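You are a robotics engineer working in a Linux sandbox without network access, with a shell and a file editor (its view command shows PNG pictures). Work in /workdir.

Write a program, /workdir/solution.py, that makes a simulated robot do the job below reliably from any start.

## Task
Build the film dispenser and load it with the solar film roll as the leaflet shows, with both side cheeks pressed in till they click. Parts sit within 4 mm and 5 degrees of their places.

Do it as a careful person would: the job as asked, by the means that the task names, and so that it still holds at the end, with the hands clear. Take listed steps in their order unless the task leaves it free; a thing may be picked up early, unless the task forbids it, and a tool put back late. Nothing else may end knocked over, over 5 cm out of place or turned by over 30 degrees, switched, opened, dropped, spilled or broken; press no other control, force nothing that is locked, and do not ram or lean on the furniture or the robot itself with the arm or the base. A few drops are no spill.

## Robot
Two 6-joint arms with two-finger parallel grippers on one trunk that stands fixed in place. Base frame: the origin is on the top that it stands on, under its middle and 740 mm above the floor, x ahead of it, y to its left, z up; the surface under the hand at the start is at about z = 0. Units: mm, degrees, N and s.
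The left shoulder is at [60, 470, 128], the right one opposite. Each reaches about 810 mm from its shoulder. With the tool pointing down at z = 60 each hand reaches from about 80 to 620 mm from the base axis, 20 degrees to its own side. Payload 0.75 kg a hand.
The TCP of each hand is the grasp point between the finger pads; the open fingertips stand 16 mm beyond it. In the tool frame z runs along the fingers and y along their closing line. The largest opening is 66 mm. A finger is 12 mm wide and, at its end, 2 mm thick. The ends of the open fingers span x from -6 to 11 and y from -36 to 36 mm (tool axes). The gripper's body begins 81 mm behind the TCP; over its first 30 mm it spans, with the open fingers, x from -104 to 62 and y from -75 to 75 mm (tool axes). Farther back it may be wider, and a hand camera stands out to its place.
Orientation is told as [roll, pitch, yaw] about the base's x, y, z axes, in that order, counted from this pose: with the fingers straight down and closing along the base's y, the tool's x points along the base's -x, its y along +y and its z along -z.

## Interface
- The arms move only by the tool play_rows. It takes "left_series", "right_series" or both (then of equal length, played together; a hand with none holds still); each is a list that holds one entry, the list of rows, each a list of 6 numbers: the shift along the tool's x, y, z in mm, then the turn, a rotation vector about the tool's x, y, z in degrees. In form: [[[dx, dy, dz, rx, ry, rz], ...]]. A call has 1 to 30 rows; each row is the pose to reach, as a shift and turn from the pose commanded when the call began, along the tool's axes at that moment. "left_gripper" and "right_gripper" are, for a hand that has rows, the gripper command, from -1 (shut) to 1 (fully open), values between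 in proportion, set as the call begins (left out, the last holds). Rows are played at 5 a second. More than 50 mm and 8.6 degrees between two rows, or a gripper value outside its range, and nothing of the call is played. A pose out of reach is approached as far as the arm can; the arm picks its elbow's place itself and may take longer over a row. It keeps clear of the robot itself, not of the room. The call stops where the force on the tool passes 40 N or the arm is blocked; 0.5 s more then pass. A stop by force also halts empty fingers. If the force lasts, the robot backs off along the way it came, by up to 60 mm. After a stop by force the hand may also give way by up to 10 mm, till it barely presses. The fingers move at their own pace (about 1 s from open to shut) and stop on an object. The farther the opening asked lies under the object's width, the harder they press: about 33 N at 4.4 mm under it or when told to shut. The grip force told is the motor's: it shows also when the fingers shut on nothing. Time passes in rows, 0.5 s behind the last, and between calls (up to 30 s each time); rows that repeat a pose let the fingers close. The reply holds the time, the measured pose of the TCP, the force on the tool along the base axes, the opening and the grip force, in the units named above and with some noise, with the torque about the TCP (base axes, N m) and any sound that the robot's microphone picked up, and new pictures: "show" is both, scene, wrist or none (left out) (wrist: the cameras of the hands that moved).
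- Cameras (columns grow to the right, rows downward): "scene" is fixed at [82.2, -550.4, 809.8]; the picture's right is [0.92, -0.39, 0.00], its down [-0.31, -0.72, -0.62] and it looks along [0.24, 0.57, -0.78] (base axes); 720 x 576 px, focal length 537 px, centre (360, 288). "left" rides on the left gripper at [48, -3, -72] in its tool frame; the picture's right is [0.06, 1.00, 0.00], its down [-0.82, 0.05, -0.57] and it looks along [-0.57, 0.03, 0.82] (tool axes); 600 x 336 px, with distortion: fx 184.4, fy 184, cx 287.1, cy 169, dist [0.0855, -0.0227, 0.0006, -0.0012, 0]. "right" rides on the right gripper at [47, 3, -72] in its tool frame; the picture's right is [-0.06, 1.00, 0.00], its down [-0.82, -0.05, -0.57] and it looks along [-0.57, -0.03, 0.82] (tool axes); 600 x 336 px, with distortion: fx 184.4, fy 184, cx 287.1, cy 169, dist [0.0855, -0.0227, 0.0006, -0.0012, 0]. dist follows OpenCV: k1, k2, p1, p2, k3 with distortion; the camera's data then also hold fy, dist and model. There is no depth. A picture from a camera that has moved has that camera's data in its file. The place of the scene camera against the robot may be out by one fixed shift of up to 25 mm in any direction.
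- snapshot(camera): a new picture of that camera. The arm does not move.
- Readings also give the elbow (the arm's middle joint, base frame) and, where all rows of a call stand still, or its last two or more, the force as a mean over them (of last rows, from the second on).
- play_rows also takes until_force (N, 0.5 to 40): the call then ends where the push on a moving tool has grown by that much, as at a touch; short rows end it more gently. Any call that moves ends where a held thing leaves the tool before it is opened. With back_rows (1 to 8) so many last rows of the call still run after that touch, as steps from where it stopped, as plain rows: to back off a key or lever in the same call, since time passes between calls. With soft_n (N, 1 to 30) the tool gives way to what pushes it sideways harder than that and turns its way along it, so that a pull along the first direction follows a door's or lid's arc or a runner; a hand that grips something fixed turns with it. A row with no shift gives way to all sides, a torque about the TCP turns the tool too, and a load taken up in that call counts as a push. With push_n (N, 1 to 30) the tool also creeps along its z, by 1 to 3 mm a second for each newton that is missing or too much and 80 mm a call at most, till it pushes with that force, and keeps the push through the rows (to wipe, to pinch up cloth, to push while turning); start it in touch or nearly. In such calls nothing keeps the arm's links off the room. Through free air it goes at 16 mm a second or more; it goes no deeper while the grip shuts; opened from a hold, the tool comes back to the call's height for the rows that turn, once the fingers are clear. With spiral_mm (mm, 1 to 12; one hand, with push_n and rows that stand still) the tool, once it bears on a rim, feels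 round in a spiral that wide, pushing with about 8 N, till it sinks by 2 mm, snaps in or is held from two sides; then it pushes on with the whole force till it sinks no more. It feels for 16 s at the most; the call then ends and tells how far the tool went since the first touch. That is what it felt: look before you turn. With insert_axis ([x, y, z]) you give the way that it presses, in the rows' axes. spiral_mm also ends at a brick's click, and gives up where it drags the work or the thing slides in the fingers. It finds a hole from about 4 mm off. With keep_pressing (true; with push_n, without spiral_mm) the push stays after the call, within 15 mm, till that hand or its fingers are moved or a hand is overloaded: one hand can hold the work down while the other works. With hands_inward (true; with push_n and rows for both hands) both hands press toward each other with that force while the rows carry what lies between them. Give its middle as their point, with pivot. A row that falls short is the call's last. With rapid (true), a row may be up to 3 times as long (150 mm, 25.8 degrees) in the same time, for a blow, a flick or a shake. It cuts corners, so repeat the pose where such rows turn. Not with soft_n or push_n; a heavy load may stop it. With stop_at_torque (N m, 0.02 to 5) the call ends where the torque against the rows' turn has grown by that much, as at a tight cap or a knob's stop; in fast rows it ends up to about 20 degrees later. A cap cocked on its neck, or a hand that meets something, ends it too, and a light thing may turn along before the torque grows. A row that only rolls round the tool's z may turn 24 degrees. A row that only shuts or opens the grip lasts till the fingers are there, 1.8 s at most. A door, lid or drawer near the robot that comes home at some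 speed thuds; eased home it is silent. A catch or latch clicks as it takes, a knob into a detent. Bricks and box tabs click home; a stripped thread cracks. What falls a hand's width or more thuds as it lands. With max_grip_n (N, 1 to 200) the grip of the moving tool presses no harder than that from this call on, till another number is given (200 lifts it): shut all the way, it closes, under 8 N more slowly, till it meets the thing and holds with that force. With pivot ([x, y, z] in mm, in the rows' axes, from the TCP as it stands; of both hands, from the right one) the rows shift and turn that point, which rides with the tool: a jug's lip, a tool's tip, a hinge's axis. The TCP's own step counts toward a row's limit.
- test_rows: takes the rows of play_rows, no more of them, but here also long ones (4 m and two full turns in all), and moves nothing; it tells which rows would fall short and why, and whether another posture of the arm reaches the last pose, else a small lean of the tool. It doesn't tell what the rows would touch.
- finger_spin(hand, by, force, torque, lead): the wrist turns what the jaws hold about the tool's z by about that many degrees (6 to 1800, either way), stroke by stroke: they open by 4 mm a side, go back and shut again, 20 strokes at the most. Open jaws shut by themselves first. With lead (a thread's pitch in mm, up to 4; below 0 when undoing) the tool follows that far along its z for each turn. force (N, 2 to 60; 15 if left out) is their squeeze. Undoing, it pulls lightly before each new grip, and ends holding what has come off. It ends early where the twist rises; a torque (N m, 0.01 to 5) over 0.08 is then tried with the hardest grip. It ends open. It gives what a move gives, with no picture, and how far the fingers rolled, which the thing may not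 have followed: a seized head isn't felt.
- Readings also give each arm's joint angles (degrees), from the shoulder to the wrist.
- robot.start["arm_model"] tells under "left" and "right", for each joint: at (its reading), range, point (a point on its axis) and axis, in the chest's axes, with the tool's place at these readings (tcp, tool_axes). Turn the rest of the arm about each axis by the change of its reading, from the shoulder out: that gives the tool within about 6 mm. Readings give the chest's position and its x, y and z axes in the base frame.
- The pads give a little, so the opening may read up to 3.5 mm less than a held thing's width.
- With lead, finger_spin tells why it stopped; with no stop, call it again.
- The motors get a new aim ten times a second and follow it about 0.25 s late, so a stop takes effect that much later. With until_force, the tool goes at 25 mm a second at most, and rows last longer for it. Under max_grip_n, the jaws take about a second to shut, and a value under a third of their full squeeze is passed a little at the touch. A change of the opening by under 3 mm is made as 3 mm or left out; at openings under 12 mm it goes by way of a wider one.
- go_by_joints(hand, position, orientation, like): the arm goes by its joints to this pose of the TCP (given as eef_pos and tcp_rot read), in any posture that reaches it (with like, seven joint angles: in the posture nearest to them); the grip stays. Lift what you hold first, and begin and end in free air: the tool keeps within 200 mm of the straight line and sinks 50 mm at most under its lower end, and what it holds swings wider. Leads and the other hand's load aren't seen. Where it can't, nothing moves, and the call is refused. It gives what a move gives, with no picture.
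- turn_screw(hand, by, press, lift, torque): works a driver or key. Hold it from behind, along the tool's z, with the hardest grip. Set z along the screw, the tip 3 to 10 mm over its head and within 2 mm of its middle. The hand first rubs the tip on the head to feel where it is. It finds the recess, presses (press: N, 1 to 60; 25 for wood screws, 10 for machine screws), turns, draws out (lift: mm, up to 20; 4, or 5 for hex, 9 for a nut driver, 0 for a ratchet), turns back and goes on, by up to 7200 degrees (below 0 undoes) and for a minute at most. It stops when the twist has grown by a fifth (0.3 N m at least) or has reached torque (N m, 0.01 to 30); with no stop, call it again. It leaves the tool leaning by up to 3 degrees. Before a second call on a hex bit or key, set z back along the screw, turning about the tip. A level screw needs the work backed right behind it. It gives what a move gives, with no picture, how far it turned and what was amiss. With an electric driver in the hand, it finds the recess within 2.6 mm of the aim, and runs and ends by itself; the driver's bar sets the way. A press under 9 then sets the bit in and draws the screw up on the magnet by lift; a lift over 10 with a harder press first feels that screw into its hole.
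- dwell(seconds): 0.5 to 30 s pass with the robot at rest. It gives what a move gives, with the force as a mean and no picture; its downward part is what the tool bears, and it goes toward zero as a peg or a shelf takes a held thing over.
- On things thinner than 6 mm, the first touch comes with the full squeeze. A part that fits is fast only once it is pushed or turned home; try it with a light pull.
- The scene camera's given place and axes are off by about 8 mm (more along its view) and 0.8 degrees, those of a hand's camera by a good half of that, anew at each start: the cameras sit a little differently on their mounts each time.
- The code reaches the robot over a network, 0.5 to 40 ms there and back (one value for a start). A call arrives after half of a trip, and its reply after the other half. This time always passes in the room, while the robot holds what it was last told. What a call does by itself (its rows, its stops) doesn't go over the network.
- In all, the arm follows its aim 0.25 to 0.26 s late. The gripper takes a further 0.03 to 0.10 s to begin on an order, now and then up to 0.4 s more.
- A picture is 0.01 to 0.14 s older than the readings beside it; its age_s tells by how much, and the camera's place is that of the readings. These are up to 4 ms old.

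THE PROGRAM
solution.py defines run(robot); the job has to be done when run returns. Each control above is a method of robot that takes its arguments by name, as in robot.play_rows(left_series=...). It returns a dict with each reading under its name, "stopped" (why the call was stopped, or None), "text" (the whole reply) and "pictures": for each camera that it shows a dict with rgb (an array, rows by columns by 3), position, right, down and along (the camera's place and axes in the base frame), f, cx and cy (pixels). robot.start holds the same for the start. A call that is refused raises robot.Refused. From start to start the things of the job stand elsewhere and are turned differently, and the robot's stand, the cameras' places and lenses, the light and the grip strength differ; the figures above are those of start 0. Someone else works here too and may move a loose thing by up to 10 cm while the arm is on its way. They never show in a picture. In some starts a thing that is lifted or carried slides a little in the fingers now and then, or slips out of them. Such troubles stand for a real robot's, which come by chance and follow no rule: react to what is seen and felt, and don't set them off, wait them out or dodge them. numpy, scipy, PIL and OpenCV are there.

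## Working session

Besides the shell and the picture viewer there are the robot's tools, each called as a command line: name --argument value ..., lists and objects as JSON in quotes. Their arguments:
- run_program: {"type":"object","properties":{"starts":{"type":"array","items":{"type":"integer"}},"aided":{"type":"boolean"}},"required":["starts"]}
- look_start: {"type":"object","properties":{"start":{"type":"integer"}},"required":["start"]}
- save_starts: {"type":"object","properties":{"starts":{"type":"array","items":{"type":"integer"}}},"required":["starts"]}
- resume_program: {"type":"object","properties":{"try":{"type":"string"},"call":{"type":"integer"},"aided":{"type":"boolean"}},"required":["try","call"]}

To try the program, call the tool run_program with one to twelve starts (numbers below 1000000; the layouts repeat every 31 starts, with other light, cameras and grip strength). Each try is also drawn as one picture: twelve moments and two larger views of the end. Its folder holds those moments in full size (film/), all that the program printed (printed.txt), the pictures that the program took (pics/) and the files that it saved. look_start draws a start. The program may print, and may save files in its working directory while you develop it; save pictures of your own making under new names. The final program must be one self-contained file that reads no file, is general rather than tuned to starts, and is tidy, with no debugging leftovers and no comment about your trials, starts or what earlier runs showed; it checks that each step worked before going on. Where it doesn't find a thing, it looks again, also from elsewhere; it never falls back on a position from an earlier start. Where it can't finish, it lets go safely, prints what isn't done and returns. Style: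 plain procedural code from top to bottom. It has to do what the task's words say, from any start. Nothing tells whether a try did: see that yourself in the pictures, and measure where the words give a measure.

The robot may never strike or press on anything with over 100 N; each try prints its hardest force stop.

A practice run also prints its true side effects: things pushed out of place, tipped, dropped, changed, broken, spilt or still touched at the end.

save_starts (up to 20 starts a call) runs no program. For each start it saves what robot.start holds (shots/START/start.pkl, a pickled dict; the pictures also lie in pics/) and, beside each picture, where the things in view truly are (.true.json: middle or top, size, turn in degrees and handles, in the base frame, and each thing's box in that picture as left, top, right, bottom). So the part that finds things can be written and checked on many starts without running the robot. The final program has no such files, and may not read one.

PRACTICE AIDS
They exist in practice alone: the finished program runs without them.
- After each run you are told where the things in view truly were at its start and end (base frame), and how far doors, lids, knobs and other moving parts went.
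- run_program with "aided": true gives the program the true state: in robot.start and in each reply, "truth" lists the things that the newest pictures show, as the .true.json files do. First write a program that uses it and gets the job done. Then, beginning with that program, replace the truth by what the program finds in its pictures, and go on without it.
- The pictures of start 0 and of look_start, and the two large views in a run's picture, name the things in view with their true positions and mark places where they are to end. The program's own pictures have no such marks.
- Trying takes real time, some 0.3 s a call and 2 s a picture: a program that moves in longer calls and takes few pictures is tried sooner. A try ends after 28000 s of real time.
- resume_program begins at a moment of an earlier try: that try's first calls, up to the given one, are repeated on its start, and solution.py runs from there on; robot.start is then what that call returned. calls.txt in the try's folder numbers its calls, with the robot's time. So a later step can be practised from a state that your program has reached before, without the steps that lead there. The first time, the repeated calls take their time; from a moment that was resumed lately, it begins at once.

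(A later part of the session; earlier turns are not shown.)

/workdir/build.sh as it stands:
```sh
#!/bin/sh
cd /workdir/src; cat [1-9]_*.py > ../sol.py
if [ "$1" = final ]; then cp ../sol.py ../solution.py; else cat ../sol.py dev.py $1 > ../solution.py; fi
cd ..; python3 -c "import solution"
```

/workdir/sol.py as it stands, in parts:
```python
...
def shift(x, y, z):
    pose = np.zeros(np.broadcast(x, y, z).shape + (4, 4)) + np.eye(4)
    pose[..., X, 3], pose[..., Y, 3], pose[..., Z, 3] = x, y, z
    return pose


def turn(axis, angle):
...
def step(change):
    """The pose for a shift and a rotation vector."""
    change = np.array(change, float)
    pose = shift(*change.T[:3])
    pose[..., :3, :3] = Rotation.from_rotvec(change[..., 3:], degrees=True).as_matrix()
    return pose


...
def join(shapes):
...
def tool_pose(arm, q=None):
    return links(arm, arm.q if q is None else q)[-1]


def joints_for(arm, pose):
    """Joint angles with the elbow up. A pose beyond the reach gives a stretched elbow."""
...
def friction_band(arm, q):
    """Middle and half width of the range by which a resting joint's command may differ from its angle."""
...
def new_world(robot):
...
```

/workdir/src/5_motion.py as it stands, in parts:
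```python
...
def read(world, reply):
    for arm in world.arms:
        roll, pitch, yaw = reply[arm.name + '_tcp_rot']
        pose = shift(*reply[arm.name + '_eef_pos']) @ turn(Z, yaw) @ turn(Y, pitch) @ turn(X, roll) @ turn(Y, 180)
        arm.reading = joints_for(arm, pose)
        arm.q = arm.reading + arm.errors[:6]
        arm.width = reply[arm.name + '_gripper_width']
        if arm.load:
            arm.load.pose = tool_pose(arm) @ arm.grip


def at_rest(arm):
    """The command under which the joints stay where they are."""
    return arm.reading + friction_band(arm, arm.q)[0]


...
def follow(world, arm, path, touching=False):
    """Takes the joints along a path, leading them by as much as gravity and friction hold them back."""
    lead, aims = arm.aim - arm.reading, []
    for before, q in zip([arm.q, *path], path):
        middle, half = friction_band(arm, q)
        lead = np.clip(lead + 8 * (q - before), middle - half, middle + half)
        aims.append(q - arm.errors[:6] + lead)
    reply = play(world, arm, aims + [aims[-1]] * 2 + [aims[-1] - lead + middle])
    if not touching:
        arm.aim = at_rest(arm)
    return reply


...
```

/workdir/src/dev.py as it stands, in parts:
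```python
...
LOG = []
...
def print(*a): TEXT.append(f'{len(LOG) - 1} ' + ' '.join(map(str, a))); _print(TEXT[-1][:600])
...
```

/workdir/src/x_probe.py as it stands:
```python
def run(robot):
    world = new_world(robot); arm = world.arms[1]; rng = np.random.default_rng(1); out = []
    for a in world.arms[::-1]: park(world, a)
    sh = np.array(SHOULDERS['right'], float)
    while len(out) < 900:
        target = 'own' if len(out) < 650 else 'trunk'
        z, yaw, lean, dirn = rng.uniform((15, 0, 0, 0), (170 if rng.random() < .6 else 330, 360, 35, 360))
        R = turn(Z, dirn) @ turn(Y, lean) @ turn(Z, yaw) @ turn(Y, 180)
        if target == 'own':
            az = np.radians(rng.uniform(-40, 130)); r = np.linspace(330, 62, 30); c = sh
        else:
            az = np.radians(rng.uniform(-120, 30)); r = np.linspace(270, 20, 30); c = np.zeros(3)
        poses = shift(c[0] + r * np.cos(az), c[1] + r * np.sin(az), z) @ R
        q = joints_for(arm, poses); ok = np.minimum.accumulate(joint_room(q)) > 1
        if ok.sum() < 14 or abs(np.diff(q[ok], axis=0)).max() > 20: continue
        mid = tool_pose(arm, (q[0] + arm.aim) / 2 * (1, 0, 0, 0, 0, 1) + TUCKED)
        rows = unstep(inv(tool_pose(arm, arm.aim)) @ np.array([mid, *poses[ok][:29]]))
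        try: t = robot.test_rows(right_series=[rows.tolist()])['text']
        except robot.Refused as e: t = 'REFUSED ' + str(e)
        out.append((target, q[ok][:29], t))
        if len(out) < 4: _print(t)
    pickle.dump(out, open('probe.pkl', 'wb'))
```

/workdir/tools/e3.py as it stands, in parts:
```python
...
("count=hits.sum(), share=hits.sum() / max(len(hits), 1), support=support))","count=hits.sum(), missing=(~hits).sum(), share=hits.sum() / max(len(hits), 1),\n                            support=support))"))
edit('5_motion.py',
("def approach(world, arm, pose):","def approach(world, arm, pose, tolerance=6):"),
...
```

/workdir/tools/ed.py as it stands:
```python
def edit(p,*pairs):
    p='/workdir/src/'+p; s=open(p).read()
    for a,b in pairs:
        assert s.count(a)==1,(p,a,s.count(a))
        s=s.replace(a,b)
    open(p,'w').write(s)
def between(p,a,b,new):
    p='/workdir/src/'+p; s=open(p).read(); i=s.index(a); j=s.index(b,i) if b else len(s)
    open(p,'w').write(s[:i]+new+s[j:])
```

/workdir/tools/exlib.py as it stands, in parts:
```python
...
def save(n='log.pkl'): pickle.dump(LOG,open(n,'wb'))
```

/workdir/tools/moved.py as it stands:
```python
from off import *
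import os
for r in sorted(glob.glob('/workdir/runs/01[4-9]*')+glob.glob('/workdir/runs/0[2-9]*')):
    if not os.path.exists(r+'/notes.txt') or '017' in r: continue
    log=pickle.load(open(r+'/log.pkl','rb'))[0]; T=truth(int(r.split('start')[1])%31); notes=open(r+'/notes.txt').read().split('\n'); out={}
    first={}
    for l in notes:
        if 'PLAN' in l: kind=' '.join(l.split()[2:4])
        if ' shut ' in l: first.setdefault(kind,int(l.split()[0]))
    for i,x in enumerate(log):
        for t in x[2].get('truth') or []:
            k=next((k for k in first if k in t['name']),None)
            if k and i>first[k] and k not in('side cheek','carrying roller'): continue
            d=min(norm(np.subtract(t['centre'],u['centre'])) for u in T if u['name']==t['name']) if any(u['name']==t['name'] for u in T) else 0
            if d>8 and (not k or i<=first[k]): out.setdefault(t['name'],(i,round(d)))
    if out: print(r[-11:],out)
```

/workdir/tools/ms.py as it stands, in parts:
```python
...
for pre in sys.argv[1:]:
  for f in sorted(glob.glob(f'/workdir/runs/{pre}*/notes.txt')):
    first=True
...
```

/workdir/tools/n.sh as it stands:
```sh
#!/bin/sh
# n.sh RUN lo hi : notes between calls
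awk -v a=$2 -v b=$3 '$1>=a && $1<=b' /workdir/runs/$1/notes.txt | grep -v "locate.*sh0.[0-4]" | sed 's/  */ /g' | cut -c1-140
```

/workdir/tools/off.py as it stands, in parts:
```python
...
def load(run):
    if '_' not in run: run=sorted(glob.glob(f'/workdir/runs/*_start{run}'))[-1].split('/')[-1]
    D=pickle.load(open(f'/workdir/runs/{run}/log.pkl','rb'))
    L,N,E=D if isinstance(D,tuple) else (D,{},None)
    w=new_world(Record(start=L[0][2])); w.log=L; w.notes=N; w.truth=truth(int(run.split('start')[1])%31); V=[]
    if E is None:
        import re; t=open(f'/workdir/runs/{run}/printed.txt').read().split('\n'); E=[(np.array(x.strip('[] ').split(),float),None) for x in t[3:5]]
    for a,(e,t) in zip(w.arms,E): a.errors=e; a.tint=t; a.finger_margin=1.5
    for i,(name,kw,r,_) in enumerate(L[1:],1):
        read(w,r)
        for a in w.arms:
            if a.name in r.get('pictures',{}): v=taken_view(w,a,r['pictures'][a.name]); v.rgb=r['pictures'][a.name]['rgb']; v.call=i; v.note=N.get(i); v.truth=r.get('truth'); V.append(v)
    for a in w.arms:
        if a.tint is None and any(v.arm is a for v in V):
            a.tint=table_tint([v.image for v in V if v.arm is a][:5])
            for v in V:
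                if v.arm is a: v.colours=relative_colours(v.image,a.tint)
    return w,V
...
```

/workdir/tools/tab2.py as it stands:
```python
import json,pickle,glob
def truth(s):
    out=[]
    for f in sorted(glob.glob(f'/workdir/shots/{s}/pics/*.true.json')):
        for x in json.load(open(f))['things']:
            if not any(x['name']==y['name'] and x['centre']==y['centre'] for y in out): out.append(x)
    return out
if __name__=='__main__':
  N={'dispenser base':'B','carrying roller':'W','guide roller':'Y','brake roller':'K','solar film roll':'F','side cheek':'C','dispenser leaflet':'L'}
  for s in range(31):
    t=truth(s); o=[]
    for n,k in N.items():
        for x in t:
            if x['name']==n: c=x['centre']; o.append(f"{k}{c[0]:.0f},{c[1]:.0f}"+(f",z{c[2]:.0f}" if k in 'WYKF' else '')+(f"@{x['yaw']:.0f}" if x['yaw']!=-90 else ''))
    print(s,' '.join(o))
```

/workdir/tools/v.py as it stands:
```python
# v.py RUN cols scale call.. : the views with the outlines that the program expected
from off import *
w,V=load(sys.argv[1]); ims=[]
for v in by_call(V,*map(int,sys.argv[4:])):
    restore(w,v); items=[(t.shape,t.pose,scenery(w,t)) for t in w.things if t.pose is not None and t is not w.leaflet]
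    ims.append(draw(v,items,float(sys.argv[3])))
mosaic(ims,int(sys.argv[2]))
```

View /workdir/view/c.png

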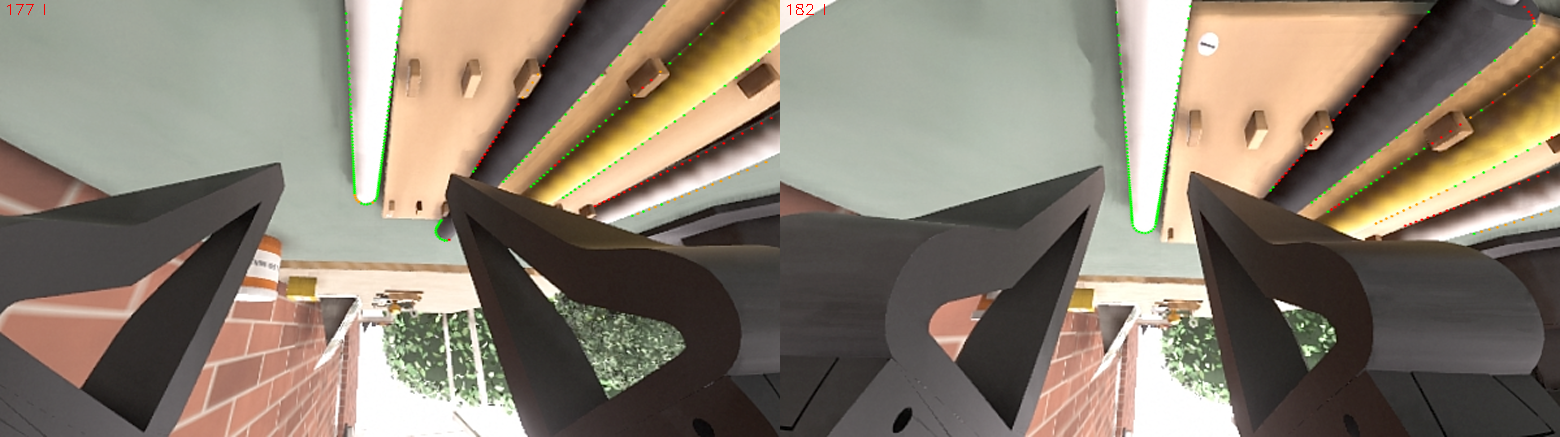

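```bash
cd /workdir/tools; cat > fr.py <<'E'
# fr.py RUNPREFIX.. : real over modelled half width of the friction band, from pairs of opposite small moves
from off import *
import os
rows=[]
for pre in sys.argv[1:]:
  for d in sorted(glob.glob(f'/workdir/runs/{pre}*')):
    log=pickle.load(open(d+'/log.pkl','rb'))[0]; w=new_world(Record(start=log[0][2])); prev={}
    for i,(n,kw,r,_) in enumerate(log[1:],1):
        before={a.name:a.reading.copy() for a in w.arms}; read(w,r)
        a=w.arms['right_series' in kw]; R=np.array(kw[a.name+'_series'][0])
        if len(R)<4 or len(R)>6 or r['stopped'] or not abs(R).any() or a.name+'_gripper' in kw or tool_pose(a)[2,3]<75: prev[a.name]=None; continue
        q0=before[a.name]; m0,h=friction_band(a,q0); m1,h=friction_band(a,a.reading); C=tool_pose(a,q0+m0)
        ul,ue=joints_for(a,C@step(R[-2:]))-q0-m0; lead=ul-ue; p=prev.get(a.name)
        if p is not None:
            for j in range(6):
                if abs(lead[j])>.97*h[j] and abs(p[j])>.97*h[j] and lead[j]*p[j]<0 and abs(a.reading[j]-q0[j])>.02:
                    d_off=ue[j]-(a.reading-q0)[j]-(m1-m0)[j]
                    rows.append((int(d.split('start')[1]),a.name=='right',j,1+np.sign(lead[j])*d_off/2/h[j],h[j],a.width,abs(a.reading[j]-q0[j]),*a.reading,np.sign(lead[j])))
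        prev[a.name]=lead
rows=np.array(rows); np.save('/tmp/fr.npy',rows)
for s in np.unique(rows[:,0]):
    print(int(s),*[' '.join(f'{np.median(x[:,3]):.2f}/{np.subtract(*np.percentile(x[:,3],(84,16)))/2:.2f}' if len(x:=rows[(rows[:,0]==s)&(rows[:,1]==a)&(rows[:,2]==j)])>2 else '    -    ' for j in range(6))+' |' for a in (0,1)])
E
./py fr.py 021 020
```

```text
33     -     0.90/0.06     -     0.84/0.64 -0.35/0.63 0.69/0.41 | 1.06/0.34 0.99/0.07 0.79/0.20 0.64/0.63 0.57/0.82 0.63/0.53 |
43     -         -         -     0.75/0.35 0.88/0.55 0.84/0.22 | 1.46/0.61 1.11/0.11 0.87/0.19 0.98/0.33 0.65/0.58 0.80/0.30 |
46     -         -         -         -         -         -     | 1.32/0.63 1.04/0.09 1.10/0.38 0.74/0.72 0.96/0.70 0.82/0.76 |
52 0.75/0.62 0.85/0.12 0.50/0.38 0.88/0.10 0.30/0.62 0.54/0.62 | 1.18/0.59 0.96/0.09 0.87/0.21 0.80/0.48 0.72/0.73 1.01/0.42 |
53     -         -     0.69/0.28 -0.00/0.74 0.58/0.59 0.23/0.52 | 1.02/0.67 1.02/0.15 0.94/0.30 0.59/0.59 0.82/0.28 0.48/0.65 |
54 0.74/0.54 1.06/0.10 1.15/0.32 0.71/0.52 1.01/0.65 0.79/0.83 | 0.98/0.17 1.10/0.19 0.79/0.44 0.78/0.41 0.23/0.48 0.74/0.79 |
55     -         -     0.83/0.25 0.74/0.38 0.66/0.77 0.76/0.55 | 1.18/0.16 1.02/0.12 0.84/0.38 1.05/0.16 0.49/0.92 0.58/0.37 |
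56 1.40/0.33     -     0.95/0.23 0.73/0.40     -         -     | 0.95/0.14 1.11/0.13 0.96/0.62 0.09/0.34 1.28/0.91 0.61/0.44 |
57     -         -     1.02/0.27 0.53/0.25     -         -     | 1.55/0.28 0.99/0.14 0.64/0.25 0.74/0.47 0.56/0.76 0.84/0.51 |
58 0.89/0.15 0.97/0.10 0.69/0.44 0.81/0.46 0.63/1.17 0.55/0.47 | 1.30/0.32 1.06/0.11 0.73/0.27 1.05/0.45 0.43/1.05 0.82/0.47 |
59 0.91/0.48     -     0.95/0.27 0.80/0.66 0.88/0.82 0.55/0.68 | 1.10/0.59 1.11/0.06 0.79/0.49 0.75/0.88 0.64/0.84 0.75/0.53 |
60 1.53/0.21 0.89/0.06 0.66/0.66 0.71/0.57 0.91/0.84 0.97/0.37 | 1.15/0.56 0.97/0.11 0.86/0.26 1.13/0.61 0.67/0.68 0.89/0.51 |
61 1.29/0.12 1.15/0.09 0.67/0.46 0.96/0.67 0.39/1.04 0.29/0.53 | 1.40/0.31 1.10/0.07 1.03/0.46 1.06/0.34 0.49/0.62 0.97/0.47 |
62 0.96/0.43 1.09/0.15 0.72/0.39 0.74/0.43 0.50/0.48 0.48/0.46 | 0.56/0.47 1.09/0.09 1.14/0.23 0.43/0.33 0.40/0.56 0.59/0.65 |
63 0.68/0.12 1.11/0.13 0.73/0.25 0.57/0.69 0.48/0.79 0.44/0.80 | 1.42/0.29 1.01/0.08 0.67/0.23 0.80/0.29 0.28/0.73 0.91/0.54 |
64 1.19/0.07     -     1.11/0.36 0.47/0.48 0.73/0.77 0.70/0.40 | 1.49/0.49 1.05/0.03 0.98/0.35 0.80/0.43 1.02/0.98 0.82/0.48 |
65 1.39/0.36 1.19/0.04 0.89/0.47 0.77/0.43 0.53/0.95 0.77/0.54 | 1.18/0.21 1.03/0.12 0.80/0.33 0.28/0.64 0.92/0.58 0.59/0.29 |
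66 1.32/0.53 1.09/0.14 0.89/0.31 0.93/0.50 0.01/0.89 1.11/0.76 | 1.19/0.79 1.11/0.10 1.00/0.35 0.82/0.62 0.99/0.70 0.80/0.60 |
67 0.94/0.49 1.14/0.11 0.64/0.44 0.63/0.57 0.63/1.12 0.67/0.80 | 0.94/0.34 1.10/0.06 0.94/0.35 0.41/0.47 0.74/0.86 0.48/0.49 |
68 0.83/0.36 1.05/0.09 0.86/0.46 0.73/0.76 0.54/0.96 0.57/0.59 | 1.02/0.62 0.99/0.11 0.94/0.51 0.81/0.60 0.55/0.84 0.69/0.54 |
69 1.19/0.52 1.15/0.13 0.67/0.23 0.67/0.51 0.72/0.61 0.23/0.58 | 0.77/0.56 0.97/0.11 1.00/0.19 1.35/0.34 0.79/0.68 0.94/0.38 |
70 0.81/0.57 1.24/0.15 0.81/0.43 0.72/0.68 0.59/0.73 0.43/0.58 | 1.17/0.28 1.05/0.10 0.86/0.40 0.80/0.48 0.44/0.93 0.47/0.45 |
71 1.07/0.21 1.05/0.11 0.57/0.38 0.93/0.76 -0.00/0.67 0.77/0.38 | 0.97/0.30 1.02/0.07 0.94/0.25 0.74/0.58 0.71/0.86 0.84/0.56 |
72 1.20/0.34 1.06/0.10 0.81/0.53 1.00/0.96 0.40/1.09 0.94/0.89 | 0.73/0.48 0.94/0.18 0.82/0.37 0.72/0.44 0.32/0.40 0.28/0.60 |
```

```bash
cd /workdir/tools; ./py - <<'E'
from off import *
def tr(run,lo,hi,name):
    log=pickle.load(open(f'/workdir/runs/{run}/log.pkl','rb'))[0]; w=new_world(Record(start=log[0][2])); a=w.arms[name=='right']; read(w,log[lo-1][2]); off=0
    for i in range(lo,hi):
        n,kw,r,_=log[i]; q0=a.reading.copy(); read(w,r)
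        if name+'_series' not in kw: print(i,'other',' '*70,'moved',(a.reading-q0)); continue
        R=np.array(kw[name+'_series'][0]); m0,h=friction_band(a,q0); C=tool_pose(a,q0+m0); u=joints_for(a,C@step(R))-q0-m0
        print(i,f"t{r['time']:.0f}",len(R),'want',u[-1],'lead',(u[-2]-u[-1])[1:3] if len(u)>1 else '','moved',a.reading-q0,'z',round(tool_pose(a)[2,3],1),'F',np.round(r[name+'_wrist_force']))
    print(h,a.reading)
tr('021_start68',371,393,'right')
E
```

```text
371 other                                                                        moved [0. 0. 0. 0. 0. 0.]
372 t823 4 want [-0.1  -1.09  2.62  1.04 -2.41 -0.95] lead [-0.86  0.37] moved [-0.18 -1.    3.22  1.06 -2.79 -1.26] z 177.1 F [-1. -1. -4.]
373 t824 4 want [ 0.08  0.03 -0.63  0.06  0.34  0.23] lead [ 0.21 -0.38] moved [-0.03  0.11 -1.41 -0.02  1.04  0.28] z 183.4 F [ 5.  5. -0.]
374 t826 4 want [ 0.12 -0.08  0.78  0.08 -0.7  -0.05] lead [-0.67  0.38] moved [ 0.07 -0.58  2.65  0.17 -2.07 -0.05] z 175.0 F [ 3.  4. -3.]
375 t827 4 want [ 0.05  0.5  -1.86 -0.08  1.37  0.  ] lead [ 0.86 -0.38] moved [ 0.14  0.62 -3.3  -0.32  2.41 -0.  ] z 186.5 F [-5. -6. -7.]
376 t828 1 want [ 0. -0.  0. -0. -0.  0.] lead  moved [ 0.    0.01 -0.06 -0.    0.05 -0.  ] z 186.7 F [-5. -5. -7.]
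377 other                                                                        moved [ 0.01  0.03 -0.08 -0.    0.05  0.  ]
378 t831 4 want [-0.11 -0.35  1.81  0.29 -1.29 -0.38] lead [-0.86  0.38] moved [-0.01 -0.27  2.51  0.32 -1.83 -0.1 ] z 176.2 F [-2. -3. -6.]
379 t832 4 want [-0.11 -0.12 -0.56 -0.03  0.45 -0.27] lead [-0.86 -0.38] moved [-0.   -0.43 -0.57 -0.07  0.5  -0.26] z 183.2 F [ 5.  6. -0.]
380 t833 4 want [-0.11  0.31  0.01  0.05 -0.04 -0.01] lead [0.86 0.07] moved [-0.14  0.41  0.29  0.29 -0.27 -0.06] z 177.9 F [ 1.  1. -4.]
381 t835 4 want [ 0.03 -0.09 -0.28 -0.25  0.23  0.05] lead [-0.72 -0.38] moved [-0.02  0.01  0.66 -0.28 -0.39 -0.03] z 174.4 F [10. 10. -1.]
382 t836 1 want [ 0. -0.  0.  0. -0.  0.] lead  moved [ 0.03 -0.13  0.23 -0.07 -0.17  0.03] z 174.4 F [8. 9. 1.]
383 other                                                                        moved [ 0.    0.   -0.03 -0.    0.02 -0.  ]
384 t839 4 want [ 0.05 -0.29 -0.59  0.1   0.34 -0.02] lead [-0.87 -0.37] moved [ 0.01  0.01 -1.36  0.21  0.7  -0.32] z 181.5 F [ 8. 10.  0.]
385 t840 4 want [ 0.02 -0.18  0.56 -0.04 -0.2   0.28] lead [-0.86  0.38] moved [-0.01 -0.07  0.12  0.06  0.19  0.4 ] z 181.5 F [ 4.  4. -2.]
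386 t842 4 want [ 0.02 -0.1   0.44 -0.1  -0.39 -0.11] lead [-0.84  0.38] moved [ 0.01 -0.14  0.7  -0.42 -0.57 -0.22] z 179.3 F [ 8. 10.  1.]
387 t843 4 want [ 0.01  0.04 -0.26  0.31  0.18  0.11] lead [ 0.32 -0.38] moved [ 0.04  0.01 -0.29  0.27  0.33  0.56] z 180.7 F [ 2.  3. -4.]
388 t844 1 want [ 0.  0. -0.  0.  0.  0.] lead  moved [ 0.    0.01 -0.06 -0.    0.05 -0.  ] z 180.9 F [ 2.  2. -3.]
389 other                                                                        moved [ 0.    0.01 -0.03 -0.    0.02 -0.  ]
390 t848 6 want [ 0.04 -0.53  3.67 -0.05 -3.15 -0.12] lead [-0.86  0.38] moved [ 0.01 -0.7   3.57  0.04 -2.91 -0.27] z 168.8 F [-4. -4. -5.]
391 t848 1 want [ 0.  0. -0. -0.  0. -0.] lead  moved [-0.02 -0.05  0.07  0.07 -0.09 -0.01] z 168.9 F [-4. -3. -5.]
392 other                                                                        moved [ 0.    0.01 -0.05 -0.    0.04 -0.  ]
[0.09 0.86 0.38 0.12 0.15 0.17] [ 48.99  35.78  48.12  -4.12  94.27 -45.14]
```

```bash
cd /workdir/tools; ./py - <<'E'
from off import *
rows=[]
for d in sorted(glob.glob('/workdir/runs/02[01]*')):
    log=pickle.load(open(d+'/log.pkl','rb'))[0]; w=new_world(Record(start=log[0][2])); first=True
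    for l in open(d+'/notes.txt'):
        t=l.split()
        if len(t)<3: continue
        if t[1] in('PLAN','While'): first=True
        if t[1]=='miss':
            c=int(t[0]); read(w,log[c][2]); a=w.arms['right_series' in log[c-1][1]]
            if not first: rows.append((a.reading[2],a.reading[4],*map(float,t[2:5])))
            first=False
rows=np.array(rows)
for lo,hi in zip((30,44,48,52,56,60,70,80,100),(44,48,52,56,60,70,80,100,170)):
    x=rows[(rows[:,0]>=lo)&(rows[:,0]<hi)]
    if len(x): print(lo,hi,len(x),x[:,2:].std(0),abs(x[:,2:]).max(0))
E
```

```text
30 44 23 [1.02 0.94 3.43] [2.  1.7 7.2]
44 48 32 [0.82 1.01 2.29] [1.8 2.3 7.2]
48 52 55 [0.92 1.18 2.46] [2.7 4.5 6.6]
52 56 53 [1.04 1.12 2.4 ] [2.9 3.7 7.4]
56 60 80 [1.12 1.17 1.93] [2.9 3.2 5.1]
60 70 81 [1.05 0.97 1.89] [3.  2.4 5.9]
70 80 29 [0.96 0.78 1.29] [2.5 1.6 2.7]
80 100 58 [0.96 0.76 1.3 ] [2.9 2.1 4.9]
100 170 53 [0.82 1.07 0.88] [2.3 2.7 3.9]
```

```bash
cd /workdir/tools; cat > e_.py <<'E'
from ed import *
edit('5_motion.py', ("""    if not touching:
        arm.aim = at_rest(arm)
""", """    if not touching:  # what is left over is put down, in part, to a wrong idea of the command
        arm.aim = (arm.aim + at_rest(arm)) / 2
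"""))
E
python3 e_.py; cd ..; cat src/x_drop.py; cat > src/x_base.py <<'E'


# fault injection: the believed place of the base jumps, as if someone had moved it
_put_in = put_in
PUTS = []
def put_in(world, arm, seat):
    rng = np.random.default_rng(int(abs(LOG[0][2]['left_eef_pos'][0]) * 1000))
    when = rng.choice(7, 2, replace=False); moves = rng.uniform((0, 25), (360, 100), (7, 2)); k = len(PUTS); PUTS.append(1)
    if k in when:
        d = (turn(Z, moves[k, 0]) @ shift(moves[k, 1], 0, 0))[:3, 3]
        world.base.pose = shift(*d) @ world.base.pose
        print('INJECT base', d)
    return _put_in(world, arm, seat)
E
./build.sh x_base.py
```

```text
# fault injection: drop parts while they are lifted or carried
import sys
DROPS = {'side cheek': 1, 'carrying roller': 2, 'guide roller': 1, 'film roll': 1, 'brake roller': 1}
LAST_STEP = 5
del STEPS[LAST_STEP:]
_follow = follow; RNG = []
def follow(world, arm, path, touching=False):
    if not RNG: RNG.append(np.random.default_rng(int(abs(world.robot.start['left_eef_pos'][0] * 10 + world.robot.start['right_eef_pos'][1] * 1000))))
    f = sys._getframe(1); names = (f.f_code.co_name, f.f_back.f_code.co_name); rng = RNG[0]
    if arm.load and DROPS.get(arm.load.kind.name) and not getattr(arm.load, 'dropped', 0) and (names == ('slide', 'take') and rng.random() < .35 or names == ('travel', 'put_in')):
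        DROPS[arm.load.kind.name] -= 1; arm.load.dropped = 1
        k = len(path) if names[1] == 'take' else rng.integers(2, len(path) + 1)
        aims = [q - arm.errors[:6] + friction_band(arm, q)[0] for q in path]
        play(world, arm, aims[:max(k - 4, 1)])
        play(world, arm, aims[max(k - 4, 1):k] + [aims[k - 1]], **{arm.name + '_gripper': 1})
        play(world, arm, [arm.aim] * 7, **{arm.name + '_gripper': -1})
        raise Trouble(f'INJECTED drop in {names[1]} at {tool_pose(arm)[:3, 3].round()}')
    return _follow(world, arm, path, touching)
```

run_program --starts '[73,74,75,76,77,78,79,80]' --aided true

```text
start 73: the program ran to its end; ended at 933 s after 408 calls; force stops 0; side effects: none; picture: runs/022_start73/film.png
truly, at the start (base frame, mm): dispenser base middle [234.0, -96.0, 12.0], turned 173.0 degrees; carrying roller middle [100.0, 174.0, 11.0], turned -84.0 degrees; guide roller middle [313.0, 200.0, 20.0], turned -90.0 degrees; brake roller middle [368.0, 200.0, 20.0], turned -90.0 degrees; carrying roller middle [423.0, 200.0, 20.0], turned -90.0 degrees; solar film roll middle [301.0, -284.0, 27.0], turned 8.0 degrees; side cheek middle [405.0, -375.0, 69.0], turned -90.0 degrees; side cheek middle [405.0, -445.0, 69.0], turned -90.0 degrees; dispenser leaflet middle [555.0, -55.0, 133.0], turned -91.0 degrees
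truly, at the end (base frame, mm): dispenser base middle [234.0, -96.0, 12.0], turned 173.0 degrees; carrying roller middle [230.0, -121.0, 43.0], turned -7.0 degrees; guide roller middle [241.0, -39.0, 43.0], turned 173.0 degrees; brake roller middle [235.0, -98.0, 111.0], turned 173.0 degrees; carrying roller middle [237.0, -76.0, 43.0], turned 173.0 degrees; solar film roll middle [233.0, -98.0, 73.0], turned 173.0 degrees; side cheek middle [361.0, -114.0, 69.0], turned -7.0 degrees; side cheek middle [107.0, -83.0, 69.0], turned 173.0 degrees; roller wax tub middle [650.0, 430.0, 45.0], turned -72.0 degrees; core plug box middle [660.0, -640.0, 26.0], turned -99.0 degrees
113 INJECT base [ 5.55 29.79  0.  ]
212 INJECT base [-23.98  41.05   0.  ]
219 While fitting the carrying roller: the left hand cannot reach there.
408 The dispenser is built and loaded.
408 calls 409 pictures 120 cpu 134 time 933.0

start 74: the program ran to its end; ended at 977 s after 391 calls; force stops 0; side effects: none; picture: runs/022_start74/film.png
truly, at the start (base frame, mm): dispenser base middle [260.0, -44.0, 12.0], turned -163.0 degrees; carrying roller middle [108.0, 220.0, 11.0], turned 150.0 degrees; guide roller middle [313.0, 300.0, 20.0], turned -90.0 degrees; brake roller middle [368.0, 300.0, 20.0], turned -90.0 degrees; carrying roller middle [552.0, 391.0, 11.0], turned -90.0 degrees; solar film roll middle [425.0, -446.0, 27.0], turned -6.0 degrees; side cheek middle [405.0, -275.0, 69.0], turned -90.0 degrees; side cheek middle [405.0, -345.0, 69.0], turned -90.0 degrees; dispenser leaflet middle [590.0, 17.0, 133.0], turned -84.0 degrees
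truly, at the end (base frame, mm): dispenser base middle [260.0, -44.0, 12.0], turned -163.0 degrees; carrying roller middle [266.0, -69.0, 43.0], turned 17.0 degrees; guide roller middle [245.0, 10.0, 43.0], turned 17.0 degrees; brake roller middle [261.0, -46.0, 111.0], turned 17.0 degrees; carrying roller middle [253.0, -26.0, 43.0], turned 17.0 degrees; solar film roll middle [261.0, -47.0, 74.0], turned -163.0 degrees; side cheek middle [383.0, -9.0, 69.0], turned -163.0 degrees; side cheek middle [139.0, -85.0, 69.0], turned 17.0 degrees; roller wax tub middle [650.0, 530.0, 45.0], turned -72.0 degrees; core plug box middle [660.0, -540.0, 26.0], turned -99.0 degrees
200 INJECT base [-74.46  12.05   0.  ]
207 While fitting the carrying roller: the base is not where it was.
222 INJECT base [-36.06 -31.61   0.  ]
391 The dispenser is built and loaded.
391 calls 392 pictures 115 cpu 162 time 977.2

start 75: the program ran to its end; ended at 1388 s after 544 calls; force stops 0; side effects: none; picture: runs/022_start75/film.png
truly, at the start (base frame, mm): dispenser base middle [246.0, -91.0, 12.0], turned -60.0 degrees; carrying roller middle [97.0, 263.0, 16.0], turned 144.0 degrees; guide roller middle [263.0, 250.0, 20.0], turned -90.0 degrees; brake roller middle [318.0, 250.0, 20.0], turned -90.0 degrees; carrying roller middle [373.0, 250.0, 20.0], turned -90.0 degrees; solar film roll middle [365.0, -512.0, 27.0], turned 177.0 degrees; side cheek middle [355.0, -325.0, 69.0], turned -90.0 degrees; side cheek middle [355.0, -395.0, 69.0], turned -90.0 degrees; dispenser leaflet middle [555.0, -68.0, 133.0], turned -87.0 degrees
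truly, at the end (base frame, mm): dispenser base middle [246.0, -91.0, 12.0], turned -60.0 degrees; carrying roller middle [267.0, -78.0, 43.0], turned -60.0 degrees; guide roller middle [195.0, -119.0, 43.0], turned -60.0 degrees; brake roller middle [247.0, -88.0, 111.0], turned 120.0 degrees; carrying roller middle [228.0, -100.0, 43.0], turned 120.0 degrees; solar film roll middle [248.0, -90.0, 73.0], turned 120.0 degrees; side cheek middle [184.0, 21.0, 69.0], turned 120.0 degrees; side cheek middle [312.0, -201.0, 69.0], turned 120.0 degrees; roller wax tub middle [600.0, 480.0, 45.0], turned -72.0 degrees; core plug box middle [610.0, -590.0, 26.0], turned -99.0 degrees
74 INJECT base [ 12.05 -24.57   0.  ]
224 While fitting the carrying roller: the left hand was stopped: stopped in row 6 (left hand): the held thing left the tool; the commanded pose is now the measured one.
250 While fitting the carrying roller: the left hand was stopped: stopped in row 9 (left hand): the held thing left the tool; the commanded pose is now the measured one.
276 While fitting the carrying roller: the left hand was stopped: stopped in row 6 (left hand): the held thing left the tool; the commanded pose is now the measured one.
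347 INJECT base [ 43.47 -72.55   0.  ]
347 While fitting the guide roller: the left hand cannot bring the guide roller to its seat.
349 While fitting the guide roller: the left hand cannot bring the guide roller to its seat.
349 While fitting the guide roller: the left hand cannot bring the guide roller to its seat.
380 While fitting the guide roller: the left hand was stopped: stopped in row 10 (left hand): the held thing left the tool; the commanded pose is now the measured one.
412 While fitting the guide roller: the base is not where it was.
544 The dispenser is built and loaded.
544 calls 545 pictures 149 cpu 205 time 1387.6

start 76: the program ran to its end; ended at 1076 s after 447 calls; force stops 0; side effects: none; picture: runs/022_start76/film.png
truly, at the start (base frame, mm): dispenser base middle [241.0, -30.0, 12.0], turned 87.0 degrees; carrying roller middle [258.0, 300.0, 20.0], turned -90.0 degrees; guide roller middle [314.0, 398.0, 20.0], turned -93.0 degrees; brake roller middle [368.0, 300.0, 20.0], turned -90.0 degrees; carrying roller middle [523.0, 336.0, 16.0], turned -134.0 degrees; solar film roll middle [172.0, -314.0, 34.0], turned -24.0 degrees; side cheek middle [405.0, -275.0, 69.0], turned -90.0 degrees; side cheek middle [405.0, -345.0, 69.0], turned -90.0 degrees; dispenser leaflet middle [589.0, -16.0, 133.0], turned -84.0 degrees; roller wax tub middle [650.0, 530.0, 45.0], turned -72.0 degrees
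truly, at the end (base frame, mm): dispenser base middle [241.0, -30.0, 12.0], turned 87.0 degrees; carrying roller middle [260.0, -29.0, 43.0], turned 87.0 degrees; guide roller middle [298.0, -31.0, 43.0], turned 87.0 degrees; brake roller middle [238.0, -30.0, 112.0], turned 87.0 degrees; carrying roller middle [217.0, -30.0, 43.0], turned 87.0 degrees; solar film roll middle [239.0, -31.0, 74.0], turned -93.0 degrees; side cheek middle [244.0, 98.0, 69.0], turned -93.0 degrees; side cheek middle [233.0, -158.0, 69.0], turned -93.0 degrees; roller wax tub middle [650.0, 530.0, 45.0], turned -72.0 degrees; core plug box middle [660.0, -540.0, 26.0], turned -99.0 degrees
163 INJECT base [-95.54  26.87   0.  ]
170 While fitting the carrying roller: the base is not where it was.
186 INJECT base [-13.7  -22.47   0.  ]
240 While fitting the carrying roller: the left hand was stopped: stopped in row 11 (left hand): the held thing left the tool; the commanded pose is now the measured one.
447 The dispenser is built and loaded.
447 calls 448 pictures 129 cpu 159 time 1076.4

start 77: the program ran to its end; ended at 1385 s after 494 calls; force stops 0; side effects: none; picture: runs/022_start77/film.png
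truly, at the start (base frame, mm): dispenser base middle [298.0, -184.0, 12.0], turned -7.0 degrees; carrying roller middle [172.0, 144.0, 11.0], turned -78.0 degrees; guide roller middle [313.0, 200.0, 20.0], turned -90.0 degrees; brake roller middle [368.0, 200.0, 20.0], turned -90.0 degrees; carrying roller middle [491.0, 261.0, 11.0], turned -86.0 degrees; solar film roll middle [245.0, -430.0, 36.0], turned -90.0 degrees; side cheek middle [405.0, -375.0, 69.0], turned -90.0 degrees; side cheek middle [405.0, -445.0, 69.0], turned -90.0 degrees; dispenser leaflet middle [612.0, -120.0, 133.0], turned -90.0 degrees
truly, at the end (base frame, mm): dispenser base middle [298.0, -184.0, 12.0], turned -7.0 degrees; carrying roller middle [177.0, 149.0, 11.0], turned -78.0 degrees; guide roller middle [313.0, 200.0, 20.0], turned -90.0 degrees; brake roller middle [368.0, 200.0, 20.0], turned -90.0 degrees; carrying roller middle [491.0, 261.0, 11.0], turned -86.0 degrees; solar film roll middle [245.0, -430.0, 36.0], turned -90.0 degrees; side cheek middle [171.0, -166.0, 69.0], turned 173.0 degrees; side cheek middle [425.0, -197.0, 69.0], turned 173.0 degrees; roller wax tub middle [650.0, 430.0, 45.0], turned -72.0 degrees; core plug box middle [660.0, -640.0, 26.0], turned -99.0 degrees
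71 INJECT base [  1.48 -78.17   0.  ]
78 While fitting the side cheek: the base is not where it was.
101 While fitting the side cheek: the base is not where it was.
172 INJECT base [84.06 45.33  0.  ]
179 While fitting the side cheek: the base is not where it was.
249 While fitting the carrying roller: the carrying roller cannot be made out in the hand.
259 While fitting the carrying roller: the base is not where it was.
279 While fitting the carrying roller: the base is not where it was.
337 While fitting the carrying roller: the base is not where it was.
359 While fitting the carrying roller: the base is not where it was.
381 While fitting the carrying roller: the base is not where it was.
436 While fitting the carrying roller: the carrying roller cannot be made out in the hand.
445 While fitting the carrying roller: the base is not where it was.
466 While fitting the carrying roller: the base is not where it was.
492 Giving up, because the carrying roller could not be fitted. Not fitted: carrying roller, carrying roller, guide roller, film roll, brake roller.
494 calls 495 pictures 132 cpu 202 time 1384.9

start 78: the program ran to its end; ended at 338 s after 110 calls; force stops 0; side effects: none; picture: runs/022_start78/film.png
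truly, at the start (base frame, mm): dispenser base middle [321.0, -77.0, 12.0], turned -76.0 degrees; carrying roller middle [54.0, 219.0, 11.0], turned 78.0 degrees; guide roller middle [313.0, 250.0, 20.0], turned -90.0 degrees; brake roller middle [368.0, 250.0, 20.0], turned -90.0 degrees; carrying roller middle [423.0, 250.0, 20.0], turned -90.0 degrees; solar film roll middle [163.0, -346.0, 33.0], turned -7.0 degrees; side cheek middle [405.0, -325.0, 69.0], turned -90.0 degrees; side cheek middle [405.0, -395.0, 69.0], turned -90.0 degrees; core plug box middle [660.0, -590.0, 26.0], turned -99.0 degrees; dispenser leaflet middle [593.0, -87.0, 133.0], turned -88.0 degrees; roller wax tub middle [650.0, 480.0, 45.0], turned -72.0 degrees
truly, at the end (base frame, mm): dispenser base middle [321.0, -77.0, 12.0], turned -76.0 degrees; carrying roller middle [54.0, 219.0, 11.0], turned 78.0 degrees; guide roller middle [313.0, 250.0, 20.0], turned -90.0 degrees; brake roller middle [368.0, 250.0, 20.0], turned -90.0 degrees; carrying roller middle [423.0, 250.0, 20.0], turned -90.0 degrees; solar film roll middle [163.0, -346.0, 33.0], turned -7.0 degrees; side cheek middle [406.0, -266.0, 22.0], turned 90.0 degrees; side cheek middle [405.0, -395.0, 69.0], turned -90.0 degrees; roller wax tub middle [650.0, 480.0, 45.0], turned -72.0 degrees; core plug box middle [660.0, -590.0, 26.0], turned -99.0 degrees
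93 While fitting the side cheek: something is in the way of the right hand.
98 INJECT base [-30.47  85.71   0.  ]
98 While fitting the side cheek: the right hand cannot bring the side cheek to its seat.
98 While fitting the side cheek: the right hand cannot bring the side cheek to its seat.
98 While fitting the side cheek: the right hand cannot bring the side cheek to its seat.
98 INJECT base [-60.27  70.13   0.  ]
98 While fitting the side cheek: the right hand cannot bring the side cheek to its seat.
98 While fitting the side cheek: the right hand cannot bring the side cheek to its seat.
98 While fitting the side cheek: the right hand cannot bring the side cheek to its seat.
98 While fitting the side cheek: the right hand cannot bring the side cheek to its seat.
98 While fitting the side cheek: the right hand cannot bring the side cheek to its seat.
98 While fitting the side cheek: the right hand cannot bring the side cheek to its seat.
98 While fitting the side cheek: the right hand cannot bring the side cheek to its seat.
98 While fitting the side cheek: the right hand cannot bring the side cheek to its seat.
98 Giving up, because the side cheek could not be fitted. Not fitted: side cheek, side cheek, carrying roller, carrying roller, guide roller, film roll, brake roller.
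110 calls 111 pictures 33 cpu 68 time 338.3

start 79: the program ran to its end; ended at 272 s after 84 calls; force stops 0; side effects: none; picture: runs/022_start79/film.png
truly, at the start (base frame, mm): dispenser base middle [269.0, -50.0, 12.0], turned -170.0 degrees; carrying roller middle [308.0, 250.0, 20.0], turned -90.0 degrees; guide roller middle [103.0, 200.0, 11.0], turned 127.0 degrees; brake roller middle [418.0, 250.0, 20.0], turned -90.0 degrees; carrying roller middle [473.0, 250.0, 20.0], turned -90.0 degrees; solar film roll middle [266.0, -350.0, 36.0], turned -5.0 degrees; side cheek middle [455.0, -325.0, 69.0], turned -90.0 degrees; side cheek middle [455.0, -395.0, 69.0], turned -90.0 degrees; dispenser leaflet middle [638.0, -25.0, 133.0], turned -80.0 degrees
truly, at the end (base frame, mm): dispenser base middle [269.0, -50.0, 12.0], turned -170.0 degrees; carrying roller middle [308.0, 250.0, 20.0], turned -90.0 degrees; guide roller middle [103.0, 200.0, 11.0], turned 127.0 degrees; brake roller middle [418.0, 250.0, 20.0], turned -90.0 degrees; carrying roller middle [473.0, 250.0, 20.0], turned -90.0 degrees; solar film roll middle [266.0, -350.0, 36.0], turned -5.0 degrees; side cheek middle [455.0, -325.0, 69.0], turned -90.0 degrees; side cheek middle [455.0, -395.0, 69.0], turned -90.0 degrees; roller wax tub middle [700.0, 480.0, 45.0], turned -72.0 degrees
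71 INJECT base [50.89 -0.41  0.  ]
71 While fitting the side cheek: the right hand cannot bring the side cheek to its seat.
74 While fitting the side cheek: the right hand cannot bring the side cheek to its seat.
74 While fitting the side cheek: the right hand cannot bring the side cheek to its seat.
74 While fitting the side cheek: the right hand cannot bring the side cheek to its seat.
74 While fitting the side cheek: the right hand cannot bring the side cheek to its seat.
74 While fitting the side cheek: the right hand cannot bring the side cheek to its seat.
74 INJECT base [32.17 69.3   0.  ]
74 While fitting the side cheek: the right hand cannot bring the side cheek to its seat.
74 While fitting the side cheek: the right hand cannot bring the side cheek to its seat.
74 While fitting the side cheek: the right hand cannot bring the side cheek to its seat.
74 While fitting the side cheek: the right hand cannot bring the side cheek to its seat.
74 While fitting the side cheek: the right hand cannot bring the side cheek to its seat.
74 While fitting the side cheek: the right hand cannot bring the side cheek to its seat.
74 Giving up, because the side cheek could not be fitted. Not fitted: side cheek, side cheek, carrying roller, carrying roller, guide roller, film roll, brake roller.
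84 calls 85 pictures 28 cpu 62 time 272.5

start 80: the program ran to its end; ended at 1064 s after 437 calls; force stops 0; side effects: none; picture: runs/022_start80/film.png
truly, at the start (base frame, mm): dispenser base middle [309.0, -25.0, 12.0], turned -176.0 degrees; carrying roller middle [175.0, 219.0, 11.0], turned -118.0 degrees; guide roller middle [363.0, 250.0, 20.0], turned -90.0 degrees; brake roller middle [418.0, 250.0, 20.0], turned -90.0 degrees; carrying roller middle [473.0, 250.0, 20.0], turned -90.0 degrees; solar film roll middle [202.0, -346.0, 33.0], turned 172.0 degrees; side cheek middle [455.0, -325.0, 69.0], turned -90.0 degrees; side cheek middle [455.0, -395.0, 69.0], turned -90.0 degrees; dispenser leaflet middle [630.0, -67.0, 133.0], turned -93.0 degrees
truly, at the end (base frame, mm): dispenser base middle [309.0, -25.0, 12.0], turned -176.0 degrees; carrying roller middle [309.0, -5.0, 43.0], turned 4.0 degrees; guide roller middle [306.0, 33.0, 43.0], turned 4.0 degrees; brake roller middle [310.0, -27.0, 111.0], turned 4.0 degrees; carrying roller middle [310.0, -50.0, 43.0], turned -176.0 degrees; solar film roll middle [311.0, -27.0, 74.0], turned -176.0 degrees; side cheek middle [182.0, -37.0, 69.0], turned 5.0 degrees; side cheek middle [437.0, -17.0, 69.0], turned -176.0 degrees; roller wax tub middle [700.0, 480.0, 45.0], turned -72.0 degrees
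229 INJECT base [ 1.96 87.51  0.  ]
236 While fitting the carrying roller: the base is not where it was.
250 INJECT base [-75.21  -5.71   0.  ]
257 While fitting the carrying roller: the base is not where it was.
437 The dispenser is built and loaded.
437 calls 438 pictures 125 cpu 152 time 1064.1
```

```bash
cd /workdir/tools; ./n.sh 022_start77 60 300 | grep -v "locate\|enter\|above\|press" | cut -c1-130; ./py moved.py
```

```text
 70 shut 26.2 -1.0 0.4 0.7 -0.0 -0.1 -0.0
71 INJECT base [ 1.48 -78.17 0. ]
 78 part 0.2 0.1 -0.3 0.1 0.1 0.0 n119 b0 sh0.72 sup0.57 sd 0.3 0.1 0.3
 78 base -1.2 -1.7 -0.4 -0.0 0.0 -0.2 n6 b60 sh0.05 sup0.01 sd 1.7 2.3 1.9
78 While fitting the side cheek: the base is not where it was.
 101 part 0.3 -0.2 -0.5 -0.2 0.5 0.2 n108 b12 sh0.55 sup0.50 sd 0.2 0.1 0.2
 101 base 0.6 0.7 1.0 -0.2 0.2 -0.2 n186 b5 sh0.69 sup0.07 sd 1.4 0.4 0.5
101 While fitting the side cheek: the base is not where it was.
 124 part 0.4 -0.3 -0.8 -0.5 0.6 0.2 n152 b26 sh0.60 sup0.49 sd 0.2 0.1 0.2
 124 base -0.1 0.1 -0.0 0.1 -0.0 -0.1 n106 b0 sh0.70 sup0.43 sd 0.5 0.5 0.6
 124 miss 6.0 -4.6 -2.4 0.0 -0.0 -0.2
 130 part 0.0 -0.0 -0.0 -0.0 0.0 0.0 n108 b28 sh0.51 sup0.49 sd 0.2 0.1 0.2
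 130 base 0.0 -0.0 -0.0 0.1 -0.0 -0.0 n105 b1 sh0.69 sup0.44 sd 0.5 0.5 0.6
 130 miss 0.4 0.0 0.3 -0.1 0.5 0.2
 134 part -0.0 -0.0 0.0 -0.0 -0.0 0.0 n110 b23 sh0.56 sup0.49 sd 0.2 0.1 0.2
 134 base -0.0 -0.1 -0.0 0.1 -0.0 0.0 n97 b0 sh0.71 sup0.40 sd 0.5 0.5 0.6
 134 miss 1.2 0.1 -0.3 0.1 0.2 -0.1
 140 part 0.0 -0.0 -0.0 0.0 0.0 0.0 n101 b21 sh0.53 sup0.47 sd 0.2 0.1 0.2
 140 base 0.0 -0.0 0.0 0.1 -0.0 -0.0 n95 b1 sh0.69 sup0.36 sd 0.5 0.5 0.6
 140 miss -0.3 -0.1 0.2 0.0 -0.2 0.2
 156 part -0.1 -0.1 0.4 -0.1 -0.1 0.0 n96 b7 sh0.53 sup0.41 sd 0.2 0.2 0.9
 156 base 0.4 0.4 0.2 0.1 -0.0 -0.2 n102 b2 sh0.71 sup0.49 sd 0.5 0.5 0.7
 156 seated 0.8 -0.3 0.5 0.2 0.3 -0.3
 159 PLAN side cheek right 0 lean/slide/roll 0 0 0 
 171 shut 26.2 -0.5 -0.0 0.0 0.2 0.1 -0.0
172 INJECT base [84.06 45.33 0. ]
 179 part 0.1 0.0 -0.1 -0.0 0.1 -0.0 n156 b0 sh0.79 sup0.59 sd 0.2 0.1 0.2
 179 base -0.1 0.1 0.2 -0.0 -0.0 0.0 n4 b245 sh0.01 sup0.00 sd 2.8 1.9 1.6
179 While fitting the side cheek: the base is not where it was.
 199 part 0.0 -0.0 -0.0 0.0 0.0 0.0 n200 b0 sh0.93 sup0.77 sd 0.1 0.1 0.2
 199 base -0.0 0.0 0.1 0.1 -0.0 0.0 n242 b0 sh0.79 sup0.74 sd 0.2 0.2 0.4
 199 miss 4.1 -5.6 -5.7 -0.0 1.1 0.1
 205 part 0.0 -0.0 0.0 -0.0 -0.0 0.0 n163 b0 sh0.91 sup0.78 sd 0.1 0.1 0.2
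 205 base -0.0 0.1 0.1 0.1 -0.0 0.0 n239 b2 sh0.78 sup0.71 sd 0.2 0.2 0.4
 205 miss -0.6 -0.3 0.2 0.0 -0.3 0.1
 209 part -0.0 -0.0 0.0 -0.0 -0.0 0.0 n141 b0 sh0.92 sup0.87 sd 0.2 0.1 0.2
 209 base 0.0 0.0 0.0 0.0 -0.1 0.0 n220 b4 sh0.75 sup0.62 sd 0.2 0.2 0.4
 209 miss 0.4 0.1 0.8 0.3 0.2 -0.1
 223 part 0.0 0.0 0.1 0.0 0.0 0.0 n144 b0 sh0.94 sup0.93 sd 0.2 0.2 0.7
 223 base -0.0 0.0 0.1 0.0 -0.1 0.0 n326 b1 sh0.76 sup0.65 sd 0.2 0.2 0.4
 223 seated 0.7 0.2 1.1 0.3 0.4 0.0
 226 PLAN carrying roller right 14 lean/slide/roll 20 0 0 
 241 shut 21.1 -1.4 0.1 -2.5 -0.0 0.6 0.0
 249 part -4.5 -0.2 2.2 -0.0 -3.8 -0.3 n56 b15 sh0.45 sup0.27 sd 2.5 0.1 0.7
 249 base 1.0 -0.1 -0.5 0.3 0.0 -0.0 n151 b36 sh0.47 sup0.37 sd 1.2 0.2 0.4
249 While fitting the carrying roller: the carrying roller cannot be made out in the hand.
 259 part -0.2 -0.1 -1.3 -0.0 0.5 0.0 n38 b17 sh0.31 sup0.28 sd 1.2 0.1 0.6
 259 base 2.0 0.5 -0.2 0.0 0.1 0.1 n58 b25 sh0.21 sup0.16 sd 1.2 0.7 1.1
259 While fitting the carrying roller: the base is not where it was.
 279 part -0.6 -0.2 -1.7 -0.0 -0.7 0.1 n51 b18 sh0.38 sup0.30 sd 1.2 0.1 0.7
 279 base 0.9 0.7 -0.3 -0.0 -0.0 0.0 n60 b32 sh0.20 sup0.15 sd 1.2 0.6 1.0
279 While fitting the carrying roller: the base is not where it was.
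/014_start5 {'carrying roller': (159, 60)}
015_start10 {'carrying roller': (137, 51)}
/015_start6 {'carrying roller': (184, 77)}
/015_start9 {'guide roller': (228, 79)}
018_start12 {'solar film roll': (73, 10)}
020_start58 {'carrying roller': (165, 71)}
```

```bash
cd /workdir/tools; ./py v.py 022_start77 2 1.3 129 130 248 249 258 259; grep calibration ../runs/022_start77/notes.txt; ./py - <<'E'
from off import *
for r in ('022_start77','020_start46','021_start62'):
    D=pickle.load(open(f'/workdir/runs/{r}/log.pkl','rb')); print(D[2])
E
```

```text
  59 calibration 2.1 3.1 1.5 0.6 0.4 0.3 0.8 2.0 9.8 1.4 0.7 1.4 0.8 1.0 0.6
[(array([-0.31, -1.31, -0.44, -0.65,  1.52,  3.19,  7.6 , -5.04, -2.72,  0.59,  0.08,  0.11]), array([-0.01, -0.07], dtype=float32)), (array([ 1.69, -0.16,  0.37, -3.19,  0.74, -0.05, -8.67,  1.39,  0.12, -0.05, -0.52, -0.  ]), array([-0.02, -0.09], dtype=float32))]
[(array([ 0.1 , -0.52,  0.26, -1.01,  0.15,  4.62,  0.41,  1.05,  1.45, -0.11, -0.34,  0.14]), array([-0.06, -0.06], dtype=float32)), (array([ 0.91, -0.17,  0.43, -3.25,  0.71, -0.4 , -3.74,  0.6 ,  3.73, -0.39, -0.02, -0.02]), array([-0.07, -0.06], dtype=float32))]
[(array([ 0.71,  0.26, -0.18,  0.55,  3.28,  3.68,  3.17,  0.47, -1.26, -0.07,  0.35,  0.12]), array([-0.06, -0.05], dtype=float32)), (array([ 1.75,  0.43, -0.36, -2.97, -0.24, -3.78, -3.48, -4.02,  2.91, -0.13, -0.05, -0.12]), array([-0.12, -0.  ], dtype=float32))]
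```

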